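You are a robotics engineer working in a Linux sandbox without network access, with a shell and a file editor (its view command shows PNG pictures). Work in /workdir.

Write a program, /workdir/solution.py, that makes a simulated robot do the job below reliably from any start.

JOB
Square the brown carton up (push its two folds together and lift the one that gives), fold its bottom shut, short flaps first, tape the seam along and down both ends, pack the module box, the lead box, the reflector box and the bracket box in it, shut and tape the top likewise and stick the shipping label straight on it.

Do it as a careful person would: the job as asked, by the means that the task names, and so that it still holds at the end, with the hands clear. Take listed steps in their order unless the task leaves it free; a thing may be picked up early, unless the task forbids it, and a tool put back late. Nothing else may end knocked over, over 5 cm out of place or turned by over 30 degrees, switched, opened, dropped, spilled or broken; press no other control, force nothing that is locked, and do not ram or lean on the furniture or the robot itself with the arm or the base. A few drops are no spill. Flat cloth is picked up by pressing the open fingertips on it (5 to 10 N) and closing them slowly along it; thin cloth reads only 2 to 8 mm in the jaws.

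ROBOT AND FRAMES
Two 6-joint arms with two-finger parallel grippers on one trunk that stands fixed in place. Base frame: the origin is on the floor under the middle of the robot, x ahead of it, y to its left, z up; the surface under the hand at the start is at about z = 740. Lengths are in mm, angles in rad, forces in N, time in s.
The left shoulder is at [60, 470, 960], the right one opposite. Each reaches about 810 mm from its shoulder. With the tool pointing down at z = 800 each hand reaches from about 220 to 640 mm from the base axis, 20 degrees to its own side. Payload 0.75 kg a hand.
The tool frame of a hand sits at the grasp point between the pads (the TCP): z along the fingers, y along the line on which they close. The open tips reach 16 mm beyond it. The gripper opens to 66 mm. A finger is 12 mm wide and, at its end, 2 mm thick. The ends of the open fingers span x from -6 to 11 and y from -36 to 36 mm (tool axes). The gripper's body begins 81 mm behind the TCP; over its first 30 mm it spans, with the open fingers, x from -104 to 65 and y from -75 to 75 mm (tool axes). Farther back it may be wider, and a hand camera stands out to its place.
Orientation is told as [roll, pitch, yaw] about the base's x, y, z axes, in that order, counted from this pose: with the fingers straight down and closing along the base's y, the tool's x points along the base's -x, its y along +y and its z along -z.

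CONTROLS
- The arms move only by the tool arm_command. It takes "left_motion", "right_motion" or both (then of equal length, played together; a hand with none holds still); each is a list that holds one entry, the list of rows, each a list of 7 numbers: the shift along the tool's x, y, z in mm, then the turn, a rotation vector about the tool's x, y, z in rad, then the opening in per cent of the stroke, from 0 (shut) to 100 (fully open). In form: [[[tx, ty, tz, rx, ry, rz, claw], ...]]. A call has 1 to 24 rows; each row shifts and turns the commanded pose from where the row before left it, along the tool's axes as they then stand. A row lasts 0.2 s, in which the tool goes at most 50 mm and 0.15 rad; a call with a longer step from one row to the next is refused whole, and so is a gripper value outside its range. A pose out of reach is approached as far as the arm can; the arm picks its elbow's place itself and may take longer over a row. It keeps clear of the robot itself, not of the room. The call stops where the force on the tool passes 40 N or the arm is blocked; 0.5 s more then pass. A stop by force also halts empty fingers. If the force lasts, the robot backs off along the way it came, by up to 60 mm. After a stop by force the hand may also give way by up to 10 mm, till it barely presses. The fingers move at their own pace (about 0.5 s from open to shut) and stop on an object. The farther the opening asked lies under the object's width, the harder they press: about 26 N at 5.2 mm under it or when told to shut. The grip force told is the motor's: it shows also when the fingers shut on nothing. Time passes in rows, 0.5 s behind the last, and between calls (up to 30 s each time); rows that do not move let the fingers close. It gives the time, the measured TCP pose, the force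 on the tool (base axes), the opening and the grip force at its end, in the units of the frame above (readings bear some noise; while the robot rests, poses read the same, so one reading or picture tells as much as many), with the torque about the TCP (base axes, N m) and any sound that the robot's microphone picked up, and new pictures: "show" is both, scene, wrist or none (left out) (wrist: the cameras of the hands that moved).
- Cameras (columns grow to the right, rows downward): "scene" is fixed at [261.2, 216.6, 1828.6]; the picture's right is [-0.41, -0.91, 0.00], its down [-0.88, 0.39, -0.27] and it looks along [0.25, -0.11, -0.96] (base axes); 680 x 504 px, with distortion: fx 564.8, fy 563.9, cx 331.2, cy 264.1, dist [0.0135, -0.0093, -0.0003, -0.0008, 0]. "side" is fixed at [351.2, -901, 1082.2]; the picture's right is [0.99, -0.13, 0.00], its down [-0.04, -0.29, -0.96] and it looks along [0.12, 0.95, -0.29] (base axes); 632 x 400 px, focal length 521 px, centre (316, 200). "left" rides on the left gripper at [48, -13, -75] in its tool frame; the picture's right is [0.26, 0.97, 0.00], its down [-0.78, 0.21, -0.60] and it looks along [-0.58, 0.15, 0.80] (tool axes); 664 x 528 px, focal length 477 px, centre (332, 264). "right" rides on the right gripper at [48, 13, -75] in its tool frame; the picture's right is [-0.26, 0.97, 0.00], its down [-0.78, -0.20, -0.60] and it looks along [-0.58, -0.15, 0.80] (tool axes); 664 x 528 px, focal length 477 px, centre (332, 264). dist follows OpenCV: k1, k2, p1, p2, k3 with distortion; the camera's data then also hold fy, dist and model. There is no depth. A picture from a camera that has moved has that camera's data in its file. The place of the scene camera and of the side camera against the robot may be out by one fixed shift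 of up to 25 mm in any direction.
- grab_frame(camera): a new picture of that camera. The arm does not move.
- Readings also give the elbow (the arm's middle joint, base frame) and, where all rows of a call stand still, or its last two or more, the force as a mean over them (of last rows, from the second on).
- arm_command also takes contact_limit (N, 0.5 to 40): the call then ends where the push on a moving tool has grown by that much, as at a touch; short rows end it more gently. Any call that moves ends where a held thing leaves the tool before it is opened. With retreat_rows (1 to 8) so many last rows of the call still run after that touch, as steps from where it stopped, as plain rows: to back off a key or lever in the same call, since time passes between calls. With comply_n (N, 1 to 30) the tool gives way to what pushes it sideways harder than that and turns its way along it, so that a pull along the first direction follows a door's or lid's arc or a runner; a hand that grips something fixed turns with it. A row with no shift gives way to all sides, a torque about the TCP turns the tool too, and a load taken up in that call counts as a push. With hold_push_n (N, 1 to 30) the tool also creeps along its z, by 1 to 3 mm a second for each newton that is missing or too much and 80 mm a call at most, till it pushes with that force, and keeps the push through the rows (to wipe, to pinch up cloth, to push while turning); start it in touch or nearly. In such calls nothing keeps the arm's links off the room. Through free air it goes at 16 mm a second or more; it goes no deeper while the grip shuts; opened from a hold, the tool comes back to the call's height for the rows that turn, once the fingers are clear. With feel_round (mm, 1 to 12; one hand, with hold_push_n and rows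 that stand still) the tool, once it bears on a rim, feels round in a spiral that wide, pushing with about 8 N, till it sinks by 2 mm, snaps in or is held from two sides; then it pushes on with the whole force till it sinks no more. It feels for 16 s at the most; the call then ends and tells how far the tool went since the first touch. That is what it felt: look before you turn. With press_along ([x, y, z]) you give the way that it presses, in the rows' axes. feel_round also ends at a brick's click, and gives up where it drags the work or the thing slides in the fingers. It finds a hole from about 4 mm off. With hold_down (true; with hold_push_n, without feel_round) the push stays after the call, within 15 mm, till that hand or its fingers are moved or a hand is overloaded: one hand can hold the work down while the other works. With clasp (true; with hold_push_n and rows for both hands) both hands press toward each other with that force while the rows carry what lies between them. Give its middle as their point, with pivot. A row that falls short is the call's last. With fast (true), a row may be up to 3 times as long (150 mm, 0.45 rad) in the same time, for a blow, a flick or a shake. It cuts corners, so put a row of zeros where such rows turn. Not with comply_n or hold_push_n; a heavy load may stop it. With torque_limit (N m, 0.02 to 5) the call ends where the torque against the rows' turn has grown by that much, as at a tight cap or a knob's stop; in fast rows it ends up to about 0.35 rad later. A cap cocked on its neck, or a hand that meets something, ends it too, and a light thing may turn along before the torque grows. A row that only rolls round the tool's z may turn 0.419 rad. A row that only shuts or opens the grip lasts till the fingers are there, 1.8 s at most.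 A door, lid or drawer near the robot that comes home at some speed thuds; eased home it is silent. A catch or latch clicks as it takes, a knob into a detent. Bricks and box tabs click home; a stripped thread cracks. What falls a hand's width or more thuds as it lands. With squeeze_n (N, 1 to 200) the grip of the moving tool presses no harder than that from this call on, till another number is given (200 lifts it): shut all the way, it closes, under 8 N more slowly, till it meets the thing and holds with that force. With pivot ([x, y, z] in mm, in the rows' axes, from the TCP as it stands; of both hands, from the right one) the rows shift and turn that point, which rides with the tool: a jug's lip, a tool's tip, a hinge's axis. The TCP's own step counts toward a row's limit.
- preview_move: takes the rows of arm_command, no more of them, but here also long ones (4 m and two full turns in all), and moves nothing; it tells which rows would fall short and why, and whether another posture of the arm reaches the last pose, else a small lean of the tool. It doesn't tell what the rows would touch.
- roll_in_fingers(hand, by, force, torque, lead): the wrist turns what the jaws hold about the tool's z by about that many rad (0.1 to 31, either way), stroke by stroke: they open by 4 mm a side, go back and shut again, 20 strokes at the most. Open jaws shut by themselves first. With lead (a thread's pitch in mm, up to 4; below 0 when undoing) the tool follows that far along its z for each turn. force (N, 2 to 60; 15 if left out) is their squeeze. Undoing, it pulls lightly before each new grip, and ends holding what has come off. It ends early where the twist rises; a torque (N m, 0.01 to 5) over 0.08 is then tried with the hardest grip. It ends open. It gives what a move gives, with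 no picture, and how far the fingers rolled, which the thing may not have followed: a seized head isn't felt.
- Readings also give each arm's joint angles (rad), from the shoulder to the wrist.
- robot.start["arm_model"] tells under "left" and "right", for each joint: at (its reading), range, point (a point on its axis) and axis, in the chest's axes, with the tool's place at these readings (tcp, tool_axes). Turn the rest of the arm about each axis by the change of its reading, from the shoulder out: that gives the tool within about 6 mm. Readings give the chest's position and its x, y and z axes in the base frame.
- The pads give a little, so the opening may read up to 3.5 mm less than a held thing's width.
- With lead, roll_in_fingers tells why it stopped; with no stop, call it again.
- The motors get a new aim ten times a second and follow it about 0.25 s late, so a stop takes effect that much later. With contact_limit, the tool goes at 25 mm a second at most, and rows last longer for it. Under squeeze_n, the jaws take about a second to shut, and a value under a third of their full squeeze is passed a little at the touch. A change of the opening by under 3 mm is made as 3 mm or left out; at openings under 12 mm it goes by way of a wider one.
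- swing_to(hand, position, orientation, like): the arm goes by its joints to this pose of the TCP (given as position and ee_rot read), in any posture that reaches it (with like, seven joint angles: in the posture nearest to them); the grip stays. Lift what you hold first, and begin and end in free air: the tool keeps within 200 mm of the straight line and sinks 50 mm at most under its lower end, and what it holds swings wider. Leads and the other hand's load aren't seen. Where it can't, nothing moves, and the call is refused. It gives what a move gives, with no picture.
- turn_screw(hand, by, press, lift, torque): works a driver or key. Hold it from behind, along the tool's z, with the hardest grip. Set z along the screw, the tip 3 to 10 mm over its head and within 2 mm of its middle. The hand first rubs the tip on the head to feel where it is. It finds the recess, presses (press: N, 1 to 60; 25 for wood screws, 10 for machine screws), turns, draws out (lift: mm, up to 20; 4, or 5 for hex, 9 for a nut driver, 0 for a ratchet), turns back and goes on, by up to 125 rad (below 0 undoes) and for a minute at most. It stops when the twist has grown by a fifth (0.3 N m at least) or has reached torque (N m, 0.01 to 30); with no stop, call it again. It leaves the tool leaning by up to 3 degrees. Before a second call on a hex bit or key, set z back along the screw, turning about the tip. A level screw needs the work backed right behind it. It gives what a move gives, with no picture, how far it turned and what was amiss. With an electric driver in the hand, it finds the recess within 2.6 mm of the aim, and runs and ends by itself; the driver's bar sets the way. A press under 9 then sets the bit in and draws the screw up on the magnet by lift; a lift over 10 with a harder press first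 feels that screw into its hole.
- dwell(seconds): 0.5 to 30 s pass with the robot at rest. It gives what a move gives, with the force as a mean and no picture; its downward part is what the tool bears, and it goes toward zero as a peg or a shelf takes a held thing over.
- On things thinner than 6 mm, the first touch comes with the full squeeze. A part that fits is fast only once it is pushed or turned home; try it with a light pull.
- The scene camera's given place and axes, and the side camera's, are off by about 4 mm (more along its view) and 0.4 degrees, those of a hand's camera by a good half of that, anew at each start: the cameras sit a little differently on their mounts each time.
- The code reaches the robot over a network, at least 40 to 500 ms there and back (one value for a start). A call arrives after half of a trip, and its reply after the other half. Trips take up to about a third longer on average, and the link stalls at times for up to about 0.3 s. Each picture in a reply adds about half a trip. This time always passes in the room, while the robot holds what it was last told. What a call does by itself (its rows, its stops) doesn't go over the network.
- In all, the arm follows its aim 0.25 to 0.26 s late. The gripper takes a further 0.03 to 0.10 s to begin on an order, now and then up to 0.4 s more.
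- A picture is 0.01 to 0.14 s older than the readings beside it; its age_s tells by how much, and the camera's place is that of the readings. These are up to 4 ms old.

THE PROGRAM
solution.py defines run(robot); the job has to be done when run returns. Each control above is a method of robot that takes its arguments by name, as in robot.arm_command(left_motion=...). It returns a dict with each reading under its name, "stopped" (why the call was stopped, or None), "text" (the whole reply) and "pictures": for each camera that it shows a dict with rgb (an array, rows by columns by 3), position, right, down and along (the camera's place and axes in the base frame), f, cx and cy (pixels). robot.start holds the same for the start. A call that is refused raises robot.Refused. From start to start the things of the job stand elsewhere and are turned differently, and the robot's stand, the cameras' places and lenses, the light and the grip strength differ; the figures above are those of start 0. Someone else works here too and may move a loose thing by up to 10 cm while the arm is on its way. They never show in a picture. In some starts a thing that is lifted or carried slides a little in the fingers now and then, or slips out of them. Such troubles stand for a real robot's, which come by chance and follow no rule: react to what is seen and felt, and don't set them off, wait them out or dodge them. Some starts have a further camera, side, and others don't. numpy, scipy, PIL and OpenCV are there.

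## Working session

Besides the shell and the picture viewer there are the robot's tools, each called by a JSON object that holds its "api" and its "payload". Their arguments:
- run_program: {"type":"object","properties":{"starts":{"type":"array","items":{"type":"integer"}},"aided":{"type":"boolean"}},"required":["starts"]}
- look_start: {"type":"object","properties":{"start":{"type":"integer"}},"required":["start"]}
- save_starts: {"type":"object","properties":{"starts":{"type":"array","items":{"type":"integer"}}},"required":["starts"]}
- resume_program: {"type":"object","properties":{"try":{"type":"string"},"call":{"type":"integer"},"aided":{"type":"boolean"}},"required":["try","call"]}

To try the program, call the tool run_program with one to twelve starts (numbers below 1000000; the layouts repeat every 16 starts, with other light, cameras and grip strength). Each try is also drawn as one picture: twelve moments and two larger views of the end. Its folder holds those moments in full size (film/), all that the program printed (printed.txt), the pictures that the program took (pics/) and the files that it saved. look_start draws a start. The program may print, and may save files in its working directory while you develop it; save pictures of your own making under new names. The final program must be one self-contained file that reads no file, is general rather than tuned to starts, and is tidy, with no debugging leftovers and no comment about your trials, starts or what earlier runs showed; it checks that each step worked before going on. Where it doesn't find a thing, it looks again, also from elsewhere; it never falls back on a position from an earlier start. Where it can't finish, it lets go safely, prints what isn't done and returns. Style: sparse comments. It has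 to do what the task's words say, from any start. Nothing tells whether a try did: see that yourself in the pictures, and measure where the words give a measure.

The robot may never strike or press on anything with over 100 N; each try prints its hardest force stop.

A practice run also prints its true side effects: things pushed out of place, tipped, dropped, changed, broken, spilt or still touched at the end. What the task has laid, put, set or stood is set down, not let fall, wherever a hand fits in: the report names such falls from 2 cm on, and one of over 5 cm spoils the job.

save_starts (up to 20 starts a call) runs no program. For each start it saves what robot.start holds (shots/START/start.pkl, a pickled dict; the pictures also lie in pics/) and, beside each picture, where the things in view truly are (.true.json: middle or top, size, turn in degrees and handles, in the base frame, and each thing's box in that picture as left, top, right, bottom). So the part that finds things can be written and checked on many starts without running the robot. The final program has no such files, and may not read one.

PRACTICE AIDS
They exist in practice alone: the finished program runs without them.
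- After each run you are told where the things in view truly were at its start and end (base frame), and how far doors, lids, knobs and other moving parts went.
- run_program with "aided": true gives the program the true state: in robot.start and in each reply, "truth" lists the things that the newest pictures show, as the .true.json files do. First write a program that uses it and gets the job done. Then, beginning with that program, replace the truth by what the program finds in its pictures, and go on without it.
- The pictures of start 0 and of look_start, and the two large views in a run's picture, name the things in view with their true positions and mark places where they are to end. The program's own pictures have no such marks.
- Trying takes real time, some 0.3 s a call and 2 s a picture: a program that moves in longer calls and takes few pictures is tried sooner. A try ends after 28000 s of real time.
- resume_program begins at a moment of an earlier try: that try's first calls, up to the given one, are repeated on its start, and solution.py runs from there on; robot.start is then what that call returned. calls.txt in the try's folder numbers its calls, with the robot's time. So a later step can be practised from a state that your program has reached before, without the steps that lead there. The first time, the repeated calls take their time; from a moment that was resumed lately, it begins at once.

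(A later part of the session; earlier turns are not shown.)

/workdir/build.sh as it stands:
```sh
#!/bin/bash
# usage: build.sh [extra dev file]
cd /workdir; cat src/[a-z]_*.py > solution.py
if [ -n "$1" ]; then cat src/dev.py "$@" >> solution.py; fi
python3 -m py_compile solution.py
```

```bash
cd /workdir && for s in 106_start21 109_start43 112_start52 112_start58 116_start61; do echo == $s; grep -n -B2 -A4 "left the tool\|slipped" runs/$s/log.txt | cut -c1-200 | head -14; done; ls runs | grep -E "^(11[0-6])_" | tr '\n' ' '
```

```text
== 106_start21
18-  survey [182] [413. 119.] az -92 177 th 54 short 0 long 0 | true [([352.0, 164.0, 866.0], -91.0, 90)]
19-  glance [189] | true [415. 120. 866.] az 88 axis [   0    0 -100] th 56 
20:   #193 arm_command: stopped in row 3 (left hand): the held thing left the tool; the commanded pose is now the measured one | STOPPED stopped in row 3 (left hand): the held thing left the tool; the
21-  survey [203] [402. 118.] az 68 177 th 90 short 0 long 0 | true [([333.0, 150.0, 866.0], -112.0, 90)]
22-== ck_04_make_square: call 203 t 346 cpu 16
23-  survey [204] [402. 118.] az 68 177 th 90 short 0 long 0 | true [([333.0, 150.0, 866.0], -112.0, 90)]
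24-  glance [212] | true [405. 120. 866.] az 68 axis [   0    0 -100] th 89 
== 109_start43
13-  survey [132] [415.  22.] az -91 177 th 52 short 0 long 0 | true [([355.0, 66.0, 866.0], -91.0, 90)]
14-  glance [141] | true [416.  20. 866.] az 89 axis [   0    0 -100] th 53 
15:   #144 arm_command: stopped in row 3 (left hand): the held thing left the tool; the commanded pose is now the measured one | STOPPED stopped in row 3 (left hand): the held thing left the tool; the
16-  survey [156] [401.  15.] az 69 177 th 88 short 0 long 0 | true [([331.0, 42.0, 866.0], -111.0, 90)]
17-== ck_04_make_square: call 156 t 224 cpu 16
18-  survey [157] [401.  15.] az 69 177 th 88 short 0 long 0 | true [([331.0, 42.0, 866.0], -111.0, 90)]
19-  glance [165] | true [402.  13. 866.] az 68 axis [   0    0 -100] th 89 
== 112_start52
12-  survey [118] [419.  45.] az -92 177 th 53 short 0 long 0 | true [([358.0, 95.0, 866.0], -92.0, 90)]
13-  glance [125] | true [420.  50. 866.] az 88 axis [   0    0 -100] th 55 
14:   #126 arm_command: stopped in row 9 (left hand): the held thing left the tool; the commanded pose is now the measured one | STOPPED stopped in row 9 (left hand): the held thing left the tool; the
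15-  survey [139] [420.  52.] az 58 177 th 87 short 0 long 0 | true [([357.0, 98.0, 866.0], -121.0, 90)]
16-  glance [146] | true [420.  54. 866.] az 58 axis [   0    0 -100] th 87 
17-  survey [160] [400.  43.] az 68 177 th 93 short 0 long 0 | true [([328.0, 71.0, 866.0], -112.0, 90)]
18-== ck_04_make_square: call 160 t 244 cpu 17
== 112_start58
23-  survey [197] [410. -14.] az 64 177 th 85 short 0 long 0 | true [([342.0, 26.0, 866.0], -115.0, 90)]
24-  glance [205] | true [409. -11. 866.] az 65 axis [   0    0 -100] th 86 
25:   #210 arm_command: stopped in row 1 (right hand): the held thing left the tool; the commanded pose is now the measured one | STOPPED stopped in row 1 (right hand): the held thing left the tool; t
26-  survey [220] [401. -15.] az 67 177 th 95 short 0 long 0 | true [([326.0, 12.0, 866.0], -112.0, 90)]
27-== ck_04_make_square: call 220 t 354 cpu 30
28-  survey [221] [401. -15.] az 67 177 th 95 short 0 long 0 | true [([326.0, 12.0, 866.0], -112.0, 90)]
29-  glance [230] | true [400. -11. 866.] az 68 axis [   0    0 -100] th 94 
== 116_start61
13-  survey [137] [415.  21.] az -92 177 th 54 short 0 long 0 | true [([354.0, 64.0, 866.0], -92.0, 90)]
14-  glance [145] | true [416.  19. 866.] az 88 axis [   0    0 -100] th 55 
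15:   #149 arm_command: stopped in row 3 (right hand): the held thing left the tool; the commanded pose is now the measured one | STOPPED stopped in row 3 (right hand): the held thing left the tool; t
16-  survey [159] [406.  13.] az 67 177 th 89 short 0 long 0 | true [([337.0, 42.0, 866.0], -114.0, 90)]
17-== ck_04_make_square: call 159 t 261 cpu 14
18-  survey [160] [406.  13.] az 67 177 th 88 short 0 long 0 | true [([337.0, 42.0, 866.0], -114.0, 90)]
19-  glance [168] | true [408.  12. 866.] az 67 axis [   0    0 -100] th 90 
110_start54 111_start38 112_start47 112_start48 112_start49 112_start50 112_start51 112_start52 112_start53 112_start55 112_start56 112_start57 112_start58 112_start70 113_start55 114_start49 115_start49 116_start59 116_start60 116_start61 116_start62 116_start63 116_start64 116_start65 116_start66 116_start67 116_start68 116_start69 116_start71 
```

```bash
cd /workdir && ./build.sh tmp/full.py && cat tmp/full.py
```

```text
def run(robot): quiet_run(robot, tries=3)
```

{"api": "run_program", "payload": {"starts": [84,85,86,87,88,89,90,91,92,93,94,95], "aided": true}}

```text
start 84: the program ran to its end; ended at 1909 s after 842 calls; force stops 0; side effects: none; picture: runs/118_start84/film.png
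truly, at the start (base frame, mm): brown carton middle [475.0, 105.0, 742.0], turned -90.0 degrees; module box middle [410.0, 472.0, 758.0], turned 82.0 degrees; brown carton inside top [430.0, 105.0, 818.0], turned -90.0 degrees; lead box middle [669.0, 140.0, 755.0], turned 77.0 degrees; reflector box middle [529.0, 462.0, 751.0], turned 18.0 degrees; bracket box middle [380.0, -439.0, 756.0], turned 107.0 degrees; shipping label middle [605.0, 320.0, 815.0], turned -90.0 degrees; brown carton back bottom flap middle [386.0, -45.0, 751.0], turned to 0.0 degrees (shut 90.0, open 0.0); brown carton back wall middle [475.0, -45.0, 751.0], turned to 178.0 degrees (shut 90.0, open 0.0); brown carton front bottom flap middle [386.0, 105.0, 742.0], turned to 0.0 degrees (shut 90.0, open 0.0); brown carton left bottom flap middle [390.0, 140.0, 748.0], turned to 0.0 degrees (shut 90.0, open 0.0); brown carton back top flap middle [564.0, -45.0, 751.0], turned to 0.0 degrees (shut 90.0, open 0.0); brown carton left wall middle [475.0, 140.0, 748.0], turned to 2.0 degrees (shut 90.0, open 0.0); red tape gun middle [504.0, -260.0, 769.0], turned 0.0 degrees; label feeder middle [631.0, 320.0, 777.0], turned -90.0 degrees; brown carton front top flap middle [564.0, 105.0, 742.0], turned to 0.0 degrees (shut 90.0, open 0.0)
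truly, at the end (base frame, mm): brown carton middle [348.0, -66.0, 792.0], turned 141.0 degrees; module box middle [425.0, 26.0, 765.0], turned 142.0 degrees; brown carton inside top [397.0, -7.0, 748.0], turned 141.0 degrees; lead box middle [372.0, -32.0, 758.0], turned -129.0 degrees; reflector box middle [376.0, -30.0, 784.0], turned 51.0 degrees; bracket box middle [377.0, -31.0, 811.0], turned 51.0 degrees; shipping label middle [416.0, 17.0, 845.0], turned -130.0 degrees
truly, parts that move: brown carton back bottom flap turns from 90 (shut) to 0 (open) degrees: 0 at the start, -6.6 to 90.4 on the way, 90 at the end; brown carton back wall turns from 90 (shut) to 0 (open) degrees: 178 at the start, 54.9 to 178 on the way, 90.1 at the end; brown carton front bottom flap turns from 90 (shut) to 0 (open) degrees: 0 at the start, -0.1 to 90.5 on the way, 90 at the end; brown carton left bottom flap turns from 90 (shut) to 0 (open) degrees: 0 at the start, 0 to 139 on the way, 89.7 at the end; brown carton back top flap turns from 90 (shut) to 0 (open) degrees: 0 at the start, -98.9 to 90.3 on the way, 90.3 at the end; brown carton left wall turns from 90 (shut) to 0 (open) degrees: 2 at the start, 2 to 125.1 on the way, 89.9 at the end; brown carton front top flap turns from 90 (shut) to 0 (open) degrees: 0 at the start, -102.6 to 90.3 on the way, 90.1 at the end; brown carton left top flap turns from 90 (shut) to 0 (open) degrees: 0 at the start, 0 to 136.7 on the way, 90 at the end

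start 85: the program ran to its end; ended at 1932 s after 879 calls; force stops 0; side effects: none; picture: runs/118_start85/film.png
truly, at the start (base frame, mm): brown carton middle [397.0, 156.0, 742.0], turned -86.0 degrees; module box middle [350.0, 440.0, 758.0], turned -79.0 degrees; brown carton inside top [352.0, 154.0, 818.0], turned -86.0 degrees; lead box middle [591.0, 153.0, 755.0], turned 21.0 degrees; reflector box middle [460.0, 347.0, 751.0], turned 139.0 degrees; bracket box middle [334.0, -355.0, 756.0], turned 131.0 degrees; shipping label middle [568.0, 412.0, 815.0], turned -98.0 degrees; brown carton back bottom flap middle [318.0, 1.0, 751.0], turned to 0.0 degrees (shut 90.0, open 0.0); brown carton back wall middle [407.0, 7.0, 751.0], turned to 178.0 degrees (shut 90.0, open 0.0); brown carton back top flap middle [495.0, 13.0, 751.0], turned to 0.0 degrees (shut 90.0, open 0.0); brown carton left wall middle [394.0, 192.0, 748.0], turned to 2.0 degrees (shut 90.0, open 0.0); brown carton left bottom flap middle [310.0, 186.0, 748.0], turned to 0.0 degrees (shut 90.0, open 0.0); red tape gun middle [492.0, -162.0, 769.0], turned 10.0 degrees; brown carton front bottom flap middle [308.0, 151.0, 742.0], turned to 0.0 degrees (shut 90.0, open 0.0); brown carton left top flap middle [479.0, 197.0, 748.0], turned to 0.0 degrees (shut 90.0, open 0.0); brown carton front top flap middle [485.0, 162.0, 742.0], turned to 0.0 degrees (shut 90.0, open 0.0)
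truly, at the end (base frame, mm): brown carton middle [352.0, 9.0, 792.0], turned 138.0 degrees; module box middle [435.0, 98.0, 765.0], turned -41.0 degrees; brown carton inside top [404.0, 66.0, 748.0], turned 138.0 degrees; lead box middle [381.0, 40.0, 758.0], turned -133.0 degrees; reflector box middle [382.0, 46.0, 784.0], turned 47.0 degrees; bracket box middle [383.0, 44.0, 811.0], turned -132.0 degrees; shipping label middle [423.0, 87.0, 845.0], turned -133.0 degrees
truly, parts that move: brown carton back bottom flap turns from 90 (shut) to 0 (open) degrees: 0 at the start, -7.1 to 90.3 on the way, 90 at the end; brown carton back wall turns from 90 (shut) to 0 (open) degrees: 178 at the start, 54.4 to 178 on the way, 90.2 at the end; brown carton back top flap turns from 90 (shut) to 0 (open) degrees: 0 at the start, -97.8 to 90.3 on the way, 90.2 at the end; brown carton left wall turns from 90 (shut) to 0 (open) degrees: 2 at the start, 2 to 125.6 on the way, 89.8 at the end; brown carton left bottom flap turns from 90 (shut) to 0 (open) degrees: 0 at the start, 0 to 140.1 on the way, 89.7 at the end; brown carton front bottom flap turns from 90 (shut) to 0 (open) degrees: 0 at the start, -0.2 to 90.3 on the way, 90 at the end; brown carton left top flap turns from 90 (shut) to 0 (open) degrees: 0 at the start, -0.2 to 136.7 on the way, 89.9 at the end; brown carton front top flap turns from 90 (shut) to 0 (open) degrees: 0 at the start, -100.9 to 90.3 on the way, 90.2 at the end
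open flat: the lead box was moved

start 86: the program ran to its end; ended at 1897 s after 838 calls; force stops 0; side effects: none; picture: runs/118_start86/film.png
truly, at the start (base frame, mm): brown carton middle [312.0, 40.0, 742.0], turned -87.0 degrees; module box middle [263.0, 326.0, 758.0], turned -70.0 degrees; brown carton inside top [267.0, 38.0, 818.0], turned -87.0 degrees; lead box middle [422.0, 255.0, 755.0], turned 1.0 degrees; reflector box middle [387.0, 405.0, 751.0], turned -109.0 degrees; bracket box middle [359.0, -483.0, 756.0], turned 117.0 degrees; shipping label middle [520.0, 286.0, 815.0], turned -82.0 degrees; label feeder middle [546.0, 290.0, 777.0], turned -82.0 degrees; brown carton back wall middle [320.0, -110.0, 751.0], turned to 178.0 degrees (shut 90.0, open 0.0); brown carton back bottom flap middle [232.0, -115.0, 751.0], turned to 0.0 degrees (shut 90.0, open 0.0); brown carton front bottom flap middle [223.0, 35.0, 742.0], turned to 0.0 degrees (shut 90.0, open 0.0); brown carton left wall middle [310.0, 75.0, 748.0], turned to 2.0 degrees (shut 90.0, open 0.0); brown carton left bottom flap middle [225.0, 70.0, 748.0], turned to 0.0 degrees (shut 90.0, open 0.0); brown carton back top flap middle [409.0, -105.0, 751.0], turned to 0.0 degrees (shut 90.0, open 0.0); brown carton left top flap middle [395.0, 80.0, 748.0], turned to 0.0 degrees (shut 90.0, open 0.0); brown carton front top flap middle [401.0, 45.0, 742.0], turned to 0.0 degrees (shut 90.0, open 0.0)
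truly, at the end (base frame, mm): brown carton middle [358.0, -70.0, 792.0], turned 139.0 degrees; module box middle [431.0, 29.0, 765.0], turned -40.0 degrees; brown carton inside top [408.0, -12.0, 748.0], turned 139.0 degrees; lead box middle [383.0, -36.0, 758.0], turned -130.0 degrees; reflector box middle [386.0, -29.0, 784.0], turned -130.0 degrees; bracket box middle [386.0, -35.0, 811.0], turned 50.0 degrees; shipping label middle [423.0, 17.0, 845.0], turned -131.0 degrees
truly, parts that move: brown carton back wall turns from 90 (shut) to 0 (open) degrees: 178 at the start, 56 to 178 on the way, 92.4 at the end; brown carton back bottom flap turns from 90 (shut) to 0 (open) degrees: 0 at the start, -7.5 to 90.3 on the way, 90 at the end; brown carton front bottom flap turns from 90 (shut) to 0 (open) degrees: 0 at the start, -0.4 to 90.3 on the way, 90 at the end; brown carton left wall turns from 90 (shut) to 0 (open) degrees: 2 at the start, 2 to 124 on the way, 87.6 at the end; brown carton left bottom flap turns from 90 (shut) to 0 (open) degrees: 0 at the start, 0 to 140.3 on the way, 89.7 at the end; brown carton back top flap turns from 90 (shut) to 0 (open) degrees: 0 at the start, -98.4 to 90.3 on the way, 90.3 at the end; brown carton left top flap turns from 90 (shut) to 0 (open) degrees: 0 at the start, 0 to 136.8 on the way, 90 at the end; brown carton front top flap turns from 90 (shut) to 0 (open) degrees: 0 at the start, -100.2 to 90.3 on the way, 90.1 at the end

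start 87: the program ran to its end; ended at 1947 s after 855 calls; force stops 0; side effects: none; picture: runs/118_start87/film.png
truly, at the start (base frame, mm): brown carton middle [390.0, 10.0, 742.0], turned -75.0 degrees; module box middle [347.0, 305.0, 758.0], turned -90.0 degrees; brown carton inside top [347.0, -2.0, 818.0], turned -75.0 degrees; lead box middle [455.0, 212.0, 755.0], turned -175.0 degrees; reflector box middle [412.0, 449.0, 751.0], turned 27.0 degrees; bracket box middle [306.0, -480.0, 756.0], turned -87.0 degrees; shipping label middle [574.0, 325.0, 815.0], turned -119.0 degrees; brown carton front bottom flap middle [304.0, -13.0, 742.0], turned to 0.0 degrees (shut 90.0, open 0.0); brown carton left bottom flap middle [298.0, 21.0, 748.0], turned to 0.0 degrees (shut 90.0, open 0.0); brown carton back bottom flap middle [344.0, -158.0, 751.0], turned to 0.0 degrees (shut 90.0, open 0.0); brown carton left wall middle [380.0, 44.0, 748.0], turned to 2.0 degrees (shut 90.0, open 0.0); brown carton back wall middle [429.0, -135.0, 751.0], turned to 178.0 degrees (shut 90.0, open 0.0); brown carton right bottom flap middle [357.0, -191.0, 744.0], turned to -0.0 degrees (shut 90.0, open 0.0); brown carton front top flap middle [475.0, 34.0, 742.0], turned to 0.0 degrees (shut 90.0, open 0.0); brown carton left top flap middle [462.0, 66.0, 748.0], turned to 0.0 degrees (shut 90.0, open 0.0); brown carton back top flap middle [515.0, -111.0, 751.0], turned to 0.0 degrees (shut 90.0, open 0.0)
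truly, at the end (base frame, mm): brown carton middle [350.0, -63.0, 792.0], turned 140.0 degrees; module box middle [427.0, 33.0, 765.0], turned 140.0 degrees; brown carton inside top [400.0, -5.0, 748.0], turned 140.0 degrees; lead box middle [378.0, -32.0, 758.0], turned -130.0 degrees; reflector box middle [383.0, -26.0, 784.0], turned -131.0 degrees; bracket box middle [380.0, -29.0, 811.0], turned 50.0 degrees; shipping label middle [420.0, 18.0, 845.0], turned -130.0 degrees
truly, parts that move: brown carton front bottom flap turns from 90 (shut) to 0 (open) degrees: 0 at the start, -0.9 to 90.3 on the way, 90 at the end; brown carton left bottom flap turns from 90 (shut) to 0 (open) degrees: 0 at the start, 0 to 139.6 on the way, 89.7 at the end; brown carton back bottom flap turns from 90 (shut) to 0 (open) degrees: 0 at the start, -8.1 to 90.4 on the way, 90 at the end; brown carton left wall turns from 90 (shut) to 0 (open) degrees: 2 at the start, 2 to 126.9 on the way, 90 at the end; brown carton back wall turns from 90 (shut) to 0 (open) degrees: 178 at the start, 53.1 to 178 on the way, 90 at the end; brown carton right bottom flap turns from 90 (shut) to 0 (open) degrees: -0 at the start, -0 to 139.8 on the way, 89.7 at the end; brown carton front top flap turns from 90 (shut) to 0 (open) degrees: 0 at the start, -100.4 to 90.3 on the way, 90.1 at the end; brown carton left top flap turns from 90 (shut) to 0 (open) degrees: 0 at the start, 0 to 136.8 on the way, 90 at the end
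fold long flaps: the label was moved

start 88: the program ran to its end; ended at 1952 s after 847 calls; force stops 0; side effects: none; picture: runs/118_start88/film.png
truly, at the start (base frame, mm): brown carton middle [475.0, -45.0, 742.0], turned -90.0 degrees; module box middle [356.0, 291.0, 758.0], turned 65.0 degrees; brown carton inside top [430.0, -45.0, 818.0], turned -90.0 degrees; lead box middle [506.0, 115.0, 755.0], turned 91.0 degrees; reflector box middle [483.0, 235.0, 751.0], turned -49.0 degrees; bracket box middle [482.0, -531.0, 756.0], turned 168.0 degrees; shipping label middle [605.0, 170.0, 815.0], turned -90.0 degrees; brown carton back bottom flap middle [386.0, -195.0, 751.0], turned to 0.0 degrees (shut 90.0, open 0.0); brown carton right bottom flap middle [390.0, -230.0, 744.0], turned to -0.0 degrees (shut 90.0, open 0.0); brown carton front bottom flap middle [386.0, -45.0, 742.0], turned to 0.0 degrees (shut 90.0, open 0.0); brown carton left bottom flap middle [390.0, -10.0, 748.0], turned to 0.0 degrees (shut 90.0, open 0.0); brown carton back wall middle [475.0, -195.0, 751.0], turned to 178.0 degrees (shut 90.0, open 0.0); brown carton right wall middle [475.0, -230.0, 744.0], turned to 2.0 degrees (shut 90.0, open 0.0); brown carton left wall middle [475.0, -10.0, 748.0], turned to 2.0 degrees (shut 90.0, open 0.0); brown carton back top flap middle [564.0, -195.0, 751.0], turned to 0.0 degrees (shut 90.0, open 0.0); brown carton front top flap middle [564.0, -45.0, 742.0], turned to 0.0 degrees (shut 90.0, open 0.0)
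truly, at the end (base frame, mm): brown carton middle [349.0, -70.0, 792.0], turned 139.0 degrees; module box middle [421.0, 26.0, 765.0], turned -38.0 degrees; brown carton inside top [399.0, -12.0, 748.0], turned 139.0 degrees; lead box middle [375.0, -36.0, 758.0], turned 49.0 degrees; reflector box middle [375.0, -32.0, 784.0], turned -130.0 degrees; bracket box middle [380.0, -33.0, 811.0], turned 50.0 degrees; shipping label middle [416.0, 15.0, 845.0], turned -130.0 degrees
truly, parts that move: brown carton back bottom flap turns from 90 (shut) to 0 (open) degrees: 0 at the start, -7.2 to 90.3 on the way, 90 at the end; brown carton right bottom flap turns from 90 (shut) to 0 (open) degrees: -0 at the start, -0 to 138.5 on the way, 89.7 at the end; brown carton front bottom flap turns from 90 (shut) to 0 (open) degrees: 0 at the start, -3.5 to 90.3 on the way, 90 at the end; brown carton left bottom flap turns from 90 (shut) to 0 (open) degrees: 0 at the start, 0 to 139.3 on the way, 89.7 at the end; brown carton back wall turns from 90 (shut) to 0 (open) degrees: 178 at the start, 56 to 178 on the way, 92.3 at the end; brown carton right wall turns from 90 (shut) to 0 (open) degrees: 2 at the start, 2 to 124 on the way, 87.7 at the end; brown carton left wall turns from 90 (shut) to 0 (open) degrees: 2 at the start, 2 to 124 on the way, 87.7 at the end; brown carton back top flap turns from 90 (shut) to 0 (open) degrees: 0 at the start, -99.9 to 90.3 on the way, 90.3 at the end

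start 89: the program ran to its end; ended at 1802 s after 767 calls; force stops 0; side effects: none; picture: runs/118_start89/film.png
truly, at the start (base frame, mm): module box middle [310.0, 286.0, 758.0], turned 111.0 degrees; brown carton inside top [386.0, 52.0, 818.0], turned -101.0 degrees; lead box middle [417.0, 284.0, 755.0], turned -106.0 degrees; reflector box middle [403.0, 440.0, 751.0], turned -19.0 degrees; bracket box middle [435.0, -485.0, 756.0], turned 88.0 degrees; shipping label middle [600.0, 293.0, 815.0], turned -91.0 degrees; brown carton back bottom flap middle [315.0, -87.0, 751.0], turned to 0.0 degrees (shut 90.0, open 0.0); brown carton back wall middle [402.0, -104.0, 751.0], turned to 178.0 degrees (shut 90.0, open 0.0); brown carton right bottom flap middle [312.0, -123.0, 744.0], turned to -0.0 degrees (shut 90.0, open 0.0); brown carton right wall middle [396.0, -138.0, 744.0], turned to 2.0 degrees (shut 90.0, open 0.0); brown carton back top flap middle [489.0, -120.0, 751.0], turned to 0.0 degrees (shut 90.0, open 0.0); brown carton front bottom flap middle [342.0, 60.0, 742.0], turned to 0.0 degrees (shut 90.0, open 0.0); brown carton left bottom flap middle [352.0, 94.0, 748.0], turned to 0.0 degrees (shut 90.0, open 0.0); brown carton left wall middle [436.0, 78.0, 748.0], turned to 2.0 degrees (shut 90.0, open 0.0); label feeder middle [626.0, 292.0, 777.0], turned -91.0 degrees; brown carton front top flap middle [517.0, 27.0, 742.0], turned to 0.0 degrees (shut 90.0, open 0.0)
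truly, at the end (base frame, mm): brown carton middle [361.0, -69.0, 792.0], turned 141.0 degrees; module box middle [433.0, 29.0, 765.0], turned 142.0 degrees; brown carton inside top [410.0, -10.0, 748.0], turned 141.0 degrees; lead box middle [385.0, -34.0, 758.0], turned -130.0 degrees; reflector box middle [394.0, -31.0, 784.0], turned 51.0 degrees; bracket box middle [388.0, -33.0, 811.0], turned 52.0 degrees; shipping label middle [426.0, 17.0, 845.0], turned -129.0 degrees
truly, parts that move: brown carton back bottom flap turns from 90 (shut) to 0 (open) degrees: 0 at the start, -8 to 90.3 on the way, 90 at the end; brown carton back wall turns from 90 (shut) to 0 (open) degrees: 178 at the start, 56.8 to 178 on the way, 92.5 at the end; brown carton right bottom flap turns from 90 (shut) to 0 (open) degrees: -0 at the start, -0 to 140.7 on the way, 89.7 at the end; brown carton right wall turns from 90 (shut) to 0 (open) degrees: 2 at the start, 2 to 123.2 on the way, 87.5 at the end; brown carton back top flap turns from 90 (shut) to 0 (open) degrees: 0 at the start, -97.6 to 90.3 on the way, 90.3 at the end; brown carton front bottom flap turns from 90 (shut) to 0 (open) degrees: 0 at the start, -1.2 to 90.3 on the way, 90 at the end; brown carton left bottom flap turns from 90 (shut) to 0 (open) degrees: 0 at the start, 0 to 140.9 on the way, 89.7 at the end; brown carton left wall turns from 90 (shut) to 0 (open) degrees: 2 at the start, 2 to 123.2 on the way, 87.5 at the end

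start 90: the program ran to its end; ended at 1943 s after 828 calls; force stops 0; side effects: none; picture: runs/118_start90/film.png
truly, at the start (base frame, mm): brown carton middle [440.0, -5.0, 742.0], turned -77.0 degrees; module box middle [536.0, 323.0, 758.0], turned 170.0 degrees; brown carton inside top [397.0, -15.0, 818.0], turned -77.0 degrees; lead box middle [294.0, 340.0, 755.0], turned 82.0 degrees; reflector box middle [410.0, 228.0, 751.0], turned -180.0 degrees; bracket box middle [412.0, -549.0, 756.0], turned 47.0 degrees; shipping label middle [583.0, 154.0, 815.0], turned -86.0 degrees; brown carton back bottom flap middle [387.0, -171.0, 751.0], turned to 0.0 degrees (shut 90.0, open 0.0); brown carton front bottom flap middle [353.0, -24.0, 742.0], turned to 0.0 degrees (shut 90.0, open 0.0); brown carton back wall middle [473.0, -151.0, 751.0], turned to 178.0 degrees (shut 90.0, open 0.0); brown carton left bottom flap middle [349.0, 11.0, 748.0], turned to 0.0 degrees (shut 90.0, open 0.0); brown carton left wall middle [432.0, 30.0, 748.0], turned to 2.0 degrees (shut 90.0, open 0.0); brown carton back top flap middle [560.0, -131.0, 751.0], turned to 0.0 degrees (shut 90.0, open 0.0); label feeder middle [609.0, 156.0, 777.0], turned -86.0 degrees; brown carton left top flap middle [515.0, 49.0, 748.0], turned to 0.0 degrees (shut 90.0, open 0.0); brown carton right top flap middle [564.0, -166.0, 744.0], turned to -0.0 degrees (shut 90.0, open 0.0)
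truly, at the end (base frame, mm): brown carton middle [357.0, -67.0, 792.0], turned 140.0 degrees; module box middle [429.0, 32.0, 765.0], turned 140.0 degrees; brown carton inside top [406.0, -9.0, 748.0], turned 140.0 degrees; lead box middle [380.0, -31.0, 758.0], turned 51.0 degrees; reflector box middle [383.0, -27.0, 784.0], turned -129.0 degrees; bracket box middle [384.0, -33.0, 811.0], turned -129.0 degrees; shipping label middle [420.0, 17.0, 845.0], turned -134.0 degrees; sensor housing middle [425.0, 800.0, 751.0], turned -80.0 degrees
truly, parts that move: brown carton back bottom flap turns from 90 (shut) to 0 (open) degrees: 0 at the start, -7 to 90.3 on the way, 90 at the end; brown carton front bottom flap turns from 90 (shut) to 0 (open) degrees: 0 at the start, -3.7 to 90.3 on the way, 90 at the end; brown carton back wall turns from 90 (shut) to 0 (open) degrees: 178 at the start, 56.6 to 178 on the way, 92.4 at the end; brown carton left bottom flap turns from 90 (shut) to 0 (open) degrees: 0 at the start, 0 to 138 on the way, 89.7 at the end; brown carton left wall turns from 90 (shut) to 0 (open) degrees: 2 at the start, 2 to 123.4 on the way, 87.6 at the end; brown carton back top flap turns from 90 (shut) to 0 (open) degrees: 0 at the start, -98.3 to 90.3 on the way, 90.3 at the end; brown carton left top flap turns from 90 (shut) to 0 (open) degrees: 0 at the start, 0 to 136.8 on the way, 90 at the end; brown carton right top flap turns from 90 (shut) to 0 (open) degrees: -0 at the start, -0 to 136.4 on the way, 90 at the end
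pack: the bracket box was moved

start 91: the program ran to its end; ended at 1852 s after 789 calls; force stops 0; side effects: none; picture: runs/118_start91/film.png
truly, at the start (base frame, mm): brown carton middle [425.0, 55.0, 742.0], turned -90.0 degrees; module box middle [315.0, 315.0, 758.0], turned -88.0 degrees; brown carton inside top [380.0, 55.0, 818.0], turned -90.0 degrees; lead box middle [408.0, 321.0, 755.0], turned 24.0 degrees; reflector box middle [430.0, 435.0, 751.0], turned -18.0 degrees; bracket box middle [387.0, -498.0, 756.0], turned 164.0 degrees; shipping label middle [555.0, 270.0, 815.0], turned -90.0 degrees; brown carton back bottom flap middle [336.0, -95.0, 751.0], turned to 0.0 degrees (shut 90.0, open 0.0); brown carton front bottom flap middle [336.0, 55.0, 742.0], turned to 0.0 degrees (shut 90.0, open 0.0); brown carton right bottom flap middle [340.0, -130.0, 744.0], turned to -0.0 degrees (shut 90.0, open 0.0); brown carton left bottom flap middle [340.0, 90.0, 748.0], turned to 0.0 degrees (shut 90.0, open 0.0); brown carton back wall middle [425.0, -95.0, 751.0], turned to 178.0 degrees (shut 90.0, open 0.0); brown carton right wall middle [425.0, -130.0, 744.0], turned to 2.0 degrees (shut 90.0, open 0.0); brown carton left wall middle [425.0, 90.0, 748.0], turned to 2.0 degrees (shut 90.0, open 0.0); label feeder middle [581.0, 270.0, 777.0], turned -90.0 degrees; brown carton back top flap middle [514.0, -95.0, 751.0], turned to 0.0 degrees (shut 90.0, open 0.0)
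truly, at the end (base frame, mm): brown carton middle [380.0, -55.0, 792.0], turned 142.0 degrees; module box middle [448.0, 45.0, 765.0], turned 144.0 degrees; brown carton inside top [427.0, 6.0, 748.0], turned 142.0 degrees; lead box middle [403.0, -19.0, 758.0], turned -127.0 degrees; reflector box middle [405.0, -14.0, 784.0], turned 53.0 degrees; bracket box middle [407.0, -17.0, 811.0], turned 53.0 degrees; shipping label middle [407.0, -18.0, 845.0], turned -127.0 degrees
truly, parts that move: brown carton back bottom flap turns from 90 (shut) to 0 (open) degrees: 0 at the start, -7.6 to 90.3 on the way, 90 at the end; brown carton front bottom flap turns from 90 (shut) to 0 (open) degrees: 0 at the start, -3 to 90.4 on the way, 90 at the end; brown carton right bottom flap turns from 90 (shut) to 0 (open) degrees: -0 at the start, -0 to 143.6 on the way, 89.7 at the end; brown carton left bottom flap turns from 90 (shut) to 0 (open) degrees: 0 at the start, 0 to 137.7 on the way, 89.7 at the end; brown carton back wall turns from 90 (shut) to 0 (open) degrees: 178 at the start, 56.1 to 178 on the way, 91.8 at the end; brown carton right wall turns from 90 (shut) to 0 (open) degrees: 2 at the start, 2 to 123.9 on the way, 88.2 at the end; brown carton left wall turns from 90 (shut) to 0 (open) degrees: 2 at the start, 2 to 123.9 on the way, 88.2 at the end; brown carton back top flap turns from 90 (shut) to 0 (open) degrees: 0 at the start, -98.3 to 90.3 on the way, 90.1 at the end

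start 92: the program ran to its end; ended at 1909 s after 766 calls; force stops 0; side effects: none; picture: runs/118_start92/film.png
truly, at the start (base frame, mm): brown carton middle [428.0, 97.0, 742.0], turned -71.0 degrees; module box middle [378.0, 320.0, 758.0], turned -80.0 degrees; brown carton inside top [386.0, 82.0, 818.0], turned -71.0 degrees; lead box middle [484.0, 361.0, 755.0], turned -14.0 degrees; reflector box middle [497.0, 474.0, 751.0], turned 7.0 degrees; bracket box middle [534.0, -449.0, 756.0], turned -41.0 degrees; shipping label middle [637.0, 297.0, 815.0], turned -79.0 degrees; brown carton back bottom flap middle [394.0, -74.0, 751.0], turned to 0.0 degrees (shut 90.0, open 0.0); brown carton front bottom flap middle [345.0, 68.0, 742.0], turned to 0.0 degrees (shut 90.0, open 0.0); brown carton right bottom flap middle [409.0, -106.0, 744.0], turned to -0.0 degrees (shut 90.0, open 0.0); brown carton back wall middle [478.0, -44.0, 751.0], turned to 178.0 degrees (shut 90.0, open 0.0); brown carton left bottom flap middle [337.0, 102.0, 748.0], turned to 0.0 degrees (shut 90.0, open 0.0); brown carton right wall middle [490.0, -78.0, 744.0], turned to 2.0 degrees (shut 90.0, open 0.0); brown carton left wall middle [417.0, 130.0, 748.0], turned to 2.0 degrees (shut 90.0, open 0.0); brown carton back top flap middle [562.0, -15.0, 751.0], turned to 0.0 degrees (shut 90.0, open 0.0); brown carton right top flap middle [570.0, -49.0, 744.0], turned to -0.0 degrees (shut 90.0, open 0.0)
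truly, at the end (base frame, mm): brown carton middle [345.0, -67.0, 792.0], turned 141.0 degrees; module box middle [421.0, 28.0, 765.0], turned -38.0 degrees; brown carton inside top [393.0, -7.0, 748.0], turned 141.0 degrees; lead box middle [370.0, -34.0, 758.0], turned -129.0 degrees; reflector box middle [374.0, -27.0, 784.0], turned 52.0 degrees; bracket box middle [375.0, -29.0, 811.0], turned -128.0 degrees; shipping label middle [413.0, 18.0, 845.0], turned -129.0 degrees
truly, parts that move: brown carton back bottom flap turns from 90 (shut) to 0 (open) degrees: 0 at the start, -7.2 to 90.3 on the way, 90 at the end; brown carton front bottom flap turns from 90 (shut) to 0 (open) degrees: 0 at the start, -2.8 to 90.3 on the way, 90 at the end; brown carton right bottom flap turns from 90 (shut) to 0 (open) degrees: -0 at the start, -0 to 142 on the way, 89.7 at the end; brown carton back wall turns from 90 (shut) to 0 (open) degrees: 178 at the start, 55.2 to 178 on the way, 90.1 at the end; brown carton left bottom flap turns from 90 (shut) to 0 (open) degrees: 0 at the start, 0 to 139 on the way, 89.7 at the end; brown carton right wall turns from 90 (shut) to 0 (open) degrees: 2 at the start, 2 to 124.8 on the way, 89.9 at the end; brown carton left wall turns from 90 (shut) to 0 (open) degrees: 2 at the start, 2 to 124.8 on the way, 89.9 at the end; brown carton back top flap turns from 90 (shut) to 0 (open) degrees: 0 at the start, -99.7 to 90.3 on the way, 90.3 at the end

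start 93: the program ran to its end; ended at 1889 s after 847 calls; force stops 0; side effects: none; picture: runs/118_start93/film.png
truly, at the start (base frame, mm): brown carton middle [425.0, 55.0, 742.0], turned -90.0 degrees; module box middle [305.0, 272.0, 758.0], turned -105.0 degrees; brown carton inside top [380.0, 55.0, 818.0], turned -90.0 degrees; lead box middle [445.0, 244.0, 755.0], turned 174.0 degrees; reflector box middle [401.0, 463.0, 751.0], turned 10.0 degrees; bracket box middle [419.0, -461.0, 756.0], turned 79.0 degrees; shipping label middle [555.0, 270.0, 815.0], turned -90.0 degrees; brown carton back bottom flap middle [336.0, -95.0, 751.0], turned to 0.0 degrees (shut 90.0, open 0.0); brown carton front bottom flap middle [336.0, 55.0, 742.0], turned to 0.0 degrees (shut 90.0, open 0.0); brown carton back wall middle [425.0, -95.0, 751.0], turned to 178.0 degrees (shut 90.0, open 0.0); brown carton left bottom flap middle [340.0, 90.0, 748.0], turned to 0.0 degrees (shut 90.0, open 0.0); brown carton left wall middle [425.0, 90.0, 748.0], turned to 2.0 degrees (shut 90.0, open 0.0); brown carton back top flap middle [514.0, -95.0, 751.0], turned to 0.0 degrees (shut 90.0, open 0.0); brown carton front top flap middle [514.0, 55.0, 742.0], turned to 0.0 degrees (shut 90.0, open 0.0); brown carton left top flap middle [510.0, 90.0, 748.0], turned to 0.0 degrees (shut 90.0, open 0.0); label feeder middle [581.0, 270.0, 777.0], turned -90.0 degrees
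truly, at the end (base frame, mm): brown carton middle [357.0, -69.0, 792.0], turned 141.0 degrees; module box middle [433.0, 28.0, 765.0], turned -39.0 degrees; brown carton inside top [406.0, -9.0, 748.0], turned 141.0 degrees; lead box middle [381.0, -34.0, 758.0], turned 50.0 degrees; reflector box middle [385.0, -29.0, 784.0], turned 51.0 degrees; bracket box middle [385.0, -33.0, 811.0], turned -130.0 degrees; shipping label middle [427.0, 16.0, 845.0], turned -130.0 degrees
truly, parts that move: brown carton back bottom flap turns from 90 (shut) to 0 (open) degrees: 0 at the start, -7.2 to 90.3 on the way, 90 at the end; brown carton front bottom flap turns from 90 (shut) to 0 (open) degrees: 0 at the start, -0.3 to 90.3 on the way, 90 at the end; brown carton back wall turns from 90 (shut) to 0 (open) degrees: 178 at the start, 53.8 to 178 on the way, 90 at the end; brown carton left bottom flap turns from 90 (shut) to 0 (open) degrees: 0 at the start, 0 to 141.5 on the way, 89.7 at the end; brown carton left wall turns from 90 (shut) to 0 (open) degrees: 2 at the start, 2 to 126.2 on the way, 90 at the end; brown carton back top flap turns from 90 (shut) to 0 (open) degrees: 0 at the start, -98.2 to 90.3 on the way, 90.3 at the end; brown carton front top flap turns from 90 (shut) to 0 (open) degrees: 0 at the start, -102.5 to 90.3 on the way, 90.2 at the end; brown carton left top flap turns from 90 (shut) to 0 (open) degrees: 0 at the start, 0 to 136.8 on the way, 90 at the end

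start 94: the program ran to its end; ended at 2445 s after 908 calls; force stops 0; side effects: none; picture: runs/118_start94/film.png
truly, at the start (base frame, mm): brown carton middle [439.0, 115.0, 742.0], turned -90.0 degrees; module box middle [375.0, 404.0, 758.0], turned -98.0 degrees; brown carton inside top [394.0, 115.0, 818.0], turned -90.0 degrees; lead box middle [511.0, 317.0, 755.0], turned -26.0 degrees; reflector box middle [514.0, 432.0, 751.0], turned 161.0 degrees; bracket box middle [437.0, -406.0, 756.0], turned -1.0 degrees; shipping label middle [636.0, 352.0, 815.0], turned -113.0 degrees; brown carton back bottom flap middle [351.0, -35.0, 751.0], turned to 0.0 degrees (shut 90.0, open 0.0); brown carton right bottom flap middle [355.0, -70.0, 744.0], turned to -0.0 degrees (shut 90.0, open 0.0); brown carton back wall middle [440.0, -35.0, 751.0], turned to 178.0 degrees (shut 90.0, open 0.0); brown carton right wall middle [440.0, -70.0, 744.0], turned to 2.0 degrees (shut 90.0, open 0.0); brown carton front bottom flap middle [350.0, 115.0, 742.0], turned to 0.0 degrees (shut 90.0, open 0.0); brown carton back top flap middle [529.0, -34.0, 751.0], turned to 0.0 degrees (shut 90.0, open 0.0); brown carton right top flap middle [525.0, -70.0, 744.0], turned to -0.0 degrees (shut 90.0, open 0.0); brown carton left bottom flap middle [354.0, 150.0, 748.0], turned to 0.0 degrees (shut 90.0, open 0.0); brown carton left wall middle [439.0, 150.0, 748.0], turned to 2.0 degrees (shut 90.0, open 0.0)
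truly, at the end (base frame, mm): brown carton middle [351.0, -70.0, 792.0], turned 142.0 degrees; module box middle [424.0, 26.0, 765.0], turned -38.0 degrees; brown carton inside top [399.0, -10.0, 748.0], turned 142.0 degrees; lead box middle [375.0, -33.0, 758.0], turned -128.0 degrees; reflector box middle [383.0, -25.0, 784.0], turned -127.0 degrees; bracket box middle [385.0, -29.0, 811.0], turned 53.0 degrees; shipping label middle [414.0, 16.0, 845.0], turned -128.0 degrees
truly, parts that move: brown carton back bottom flap turns from 90 (shut) to 0 (open) degrees: 0 at the start, -8.1 to 90.3 on the way, 90 at the end; brown carton right bottom flap turns from 90 (shut) to 0 (open) degrees: -0 at the start, -0 to 139.4 on the way, 89.7 at the end; brown carton back wall turns from 90 (shut) to 0 (open) degrees: 178 at the start, 56.1 to 178 on the way, 91.8 at the end; brown carton right wall turns from 90 (shut) to 0 (open) degrees: 2 at the start, 2 to 123.9 on the way, 88.2 at the end; brown carton front bottom flap turns from 90 (shut) to 0 (open) degrees: 0 at the start, -0.6 to 90.3 on the way, 90 at the end; brown carton back top flap turns from 90 (shut) to 0 (open) degrees: 0 at the start, -99.4 to 90.3 on the way, 90.3 at the end; brown carton right top flap turns from 90 (shut) to 0 (open) degrees: -0 at the start, -0 to 136.4 on the way, 90 at the end; brown carton left bottom flap turns from 90 (shut) to 0 (open) degrees: 0 at the start, 0 to 142.6 on the way, 89.7 at the end
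tape seam: the carton is not as it should be

start 95: the program ran to its end; ended at 1927 s after 800 calls; force stops 0; side effects: none; picture: runs/118_start95/film.png
truly, at the start (base frame, mm): brown carton middle [449.0, 54.0, 742.0], turned -92.0 degrees; module box middle [278.0, 418.0, 758.0], turned -91.0 degrees; brown carton inside top [404.0, 56.0, 818.0], turned -92.0 degrees; lead box middle [460.0, 279.0, 755.0], turned -127.0 degrees; reflector box middle [390.0, 435.0, 751.0], turned -119.0 degrees; bracket box middle [369.0, -460.0, 756.0], turned -141.0 degrees; shipping label middle [600.0, 267.0, 815.0], turned -97.0 degrees; brown carton back bottom flap middle [354.0, -92.0, 751.0], turned to 0.0 degrees (shut 90.0, open 0.0); brown carton front bottom flap middle [360.0, 57.0, 742.0], turned to 0.0 degrees (shut 90.0, open 0.0); brown carton back wall middle [443.0, -96.0, 751.0], turned to 178.0 degrees (shut 90.0, open 0.0); brown carton left bottom flap middle [365.0, 92.0, 748.0], turned to 0.0 degrees (shut 90.0, open 0.0); brown carton left wall middle [450.0, 89.0, 748.0], turned to 2.0 degrees (shut 90.0, open 0.0); brown carton back top flap middle [531.0, -99.0, 751.0], turned to 0.0 degrees (shut 90.0, open 0.0); brown carton front top flap middle [537.0, 51.0, 742.0], turned to 0.0 degrees (shut 90.0, open 0.0); brown carton left top flap middle [535.0, 86.0, 748.0], turned to 0.0 degrees (shut 90.0, open 0.0); label feeder middle [626.0, 264.0, 777.0], turned -97.0 degrees
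truly, at the end (base frame, mm): brown carton middle [361.0, -68.0, 792.0], turned 140.0 degrees; module box middle [442.0, 22.0, 765.0], turned -41.0 degrees; brown carton inside top [411.0, -9.0, 748.0], turned 140.0 degrees; lead box middle [386.0, -34.0, 758.0], turned -131.0 degrees; reflector box middle [393.0, -29.0, 784.0], turned -130.0 degrees; bracket box middle [390.0, -35.0, 811.0], turned 50.0 degrees; shipping label middle [431.0, 14.0, 845.0], turned -130.0 degrees
truly, parts that move: brown carton back bottom flap turns from 90 (shut) to 0 (open) degrees: 0 at the start, -7.8 to 90.3 on the way, 90 at the end; brown carton front bottom flap turns from 90 (shut) to 0 (open) degrees: 0 at the start, -3.5 to 90.3 on the way, 90 at the end; brown carton back wall turns from 90 (shut) to 0 (open) degrees: 178 at the start, 54.1 to 178 on the way, 89.9 at the end; brown carton left bottom flap turns from 90 (shut) to 0 (open) degrees: 0 at the start, 0 to 142.7 on the way, 89.7 at the end; brown carton left wall turns from 90 (shut) to 0 (open) degrees: 2 at the start, 2 to 125.9 on the way, 90.1 at the end; brown carton back top flap turns from 90 (shut) to 0 (open) degrees: 0 at the start, -99.7 to 90.3 on the way, 90.3 at the end; brown carton front top flap turns from 90 (shut) to 0 (open) degrees: 0 at the start, -100.4 to 90.3 on the way, 90.2 at the end; brown carton left top flap turns from 90 (shut) to 0 (open) degrees: 0 at the start, -2.1 to 136.6 on the way, 90 at the end
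   #147 arm_command: stopped in row 2 (right hand): the held thing left the tool; the commanded pose is now the measured one | STOPPED stopped in row 2 (right hand): the 
   #148 arm_command: stopped in row 1 (left hand): the held thing left the tool; the commanded pose is now the measured one | STOPPED stopped in row 1 (left hand): the he
   #154 arm_command: stopped in row 7 (left hand): the held thing left the tool; the commanded pose is now the measured one | STOPPED stopped in row 7 (left hand): the he
   #178 arm_command: stopped in row 3 (right hand): the held thing left the tool; the commanded pose is now the measured one | STOPPED stopped in row 3 (right hand): the
```

```bash
cd /workdir && cp -r src old/src_2315 && ls runs/118_start84 runs/118_start84/film && python3 - <<'E'
import cv2,glob,numpy as np,json
ims=[]
for s in range(84,96):
    f=sorted(glob.glob(f'runs/118_start{s}/pics/*scene.png'))[-1]
    im=cv2.imread(f); j=json.load(open(f[:-4]+'.json'))
    R=np.array([j['right'],j['down'],j['along']]); p=R@(np.array([400,0,845])-j['position'])
    u,v=int(j['cx']+j['f']*p[0]/p[2]),int(j['cy']+j['f']*p[1]/p[2])
    im=cv2.copyMakeBorder(im,100,100,100,100,0)[v:v+200,u:u+200]
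    im=cv2.resize(im,None,fx=1.7,fy=1.7,interpolation=cv2.INTER_CUBIC); cv2.putText(im,str(s),(3,16),0,.6,(0,255,255),2); ims.append(im)
cv2.imwrite('tmp/m.png',np.vstack([np.hstack(ims[i:i+4]) for i in (0,4,8)]))
E
grep -c . runs/118_start*/log.txt; grep -h -v "^ \|^==" runs/118_start*/log.txt
```

```text
runs/118_start84:
calls.txt
ck_00_calibrate.pkl
ck_01_take_stock.pkl
ck_02_open_flat.pkl
ck_03_stand_up.pkl
ck_04_make_square.pkl
ck_05_fold_short_flaps.pkl
ck_06_fold_long_flaps.pkl
ck_07_tape_seam.pkl
ck_08_turn_over.pkl
ck_09_spread_flaps.pkl
ck_10_pack.pkl
ck_11_shove_module.pkl
ck_12_pack.pkl
ck_13_pack.pkl
ck_14_pack.pkl
ck_15_fold_short_flaps.pkl
ck_16_fold_long_flaps.pkl
ck_17_tape_seam.pkl
ck_18_stick_label.pkl
ck_19_return_gun.pkl
film
film.png
log.txt
pics
printed.txt
solution.py

runs/118_start84/film:
00_0s.png
01_351s.png
02_752s.png
03_943s.png
04_1115s.png
05_1219s.png
06_1261s.png
07_1526s.png
08_1803s.png
09_1845s.png
10_1908s.png
11_1909s.png
runs/118_start84/log.txt:111
runs/118_start85/log.txt:111
runs/118_start86/log.txt:105
runs/118_start87/log.txt:107
runs/118_start88/log.txt:111
runs/118_start89/log.txt:99
runs/118_start90/log.txt:106
runs/118_start91/log.txt:97
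runs/118_start92/log.txt:98
runs/118_start93/log.txt:105
runs/118_start94/log.txt:106
runs/118_start95/log.txt:107
open flat: the lead box was moved
fold long flaps: the label was moved
pack: the bracket box was moved
tape seam: the carton is not as it should be
```

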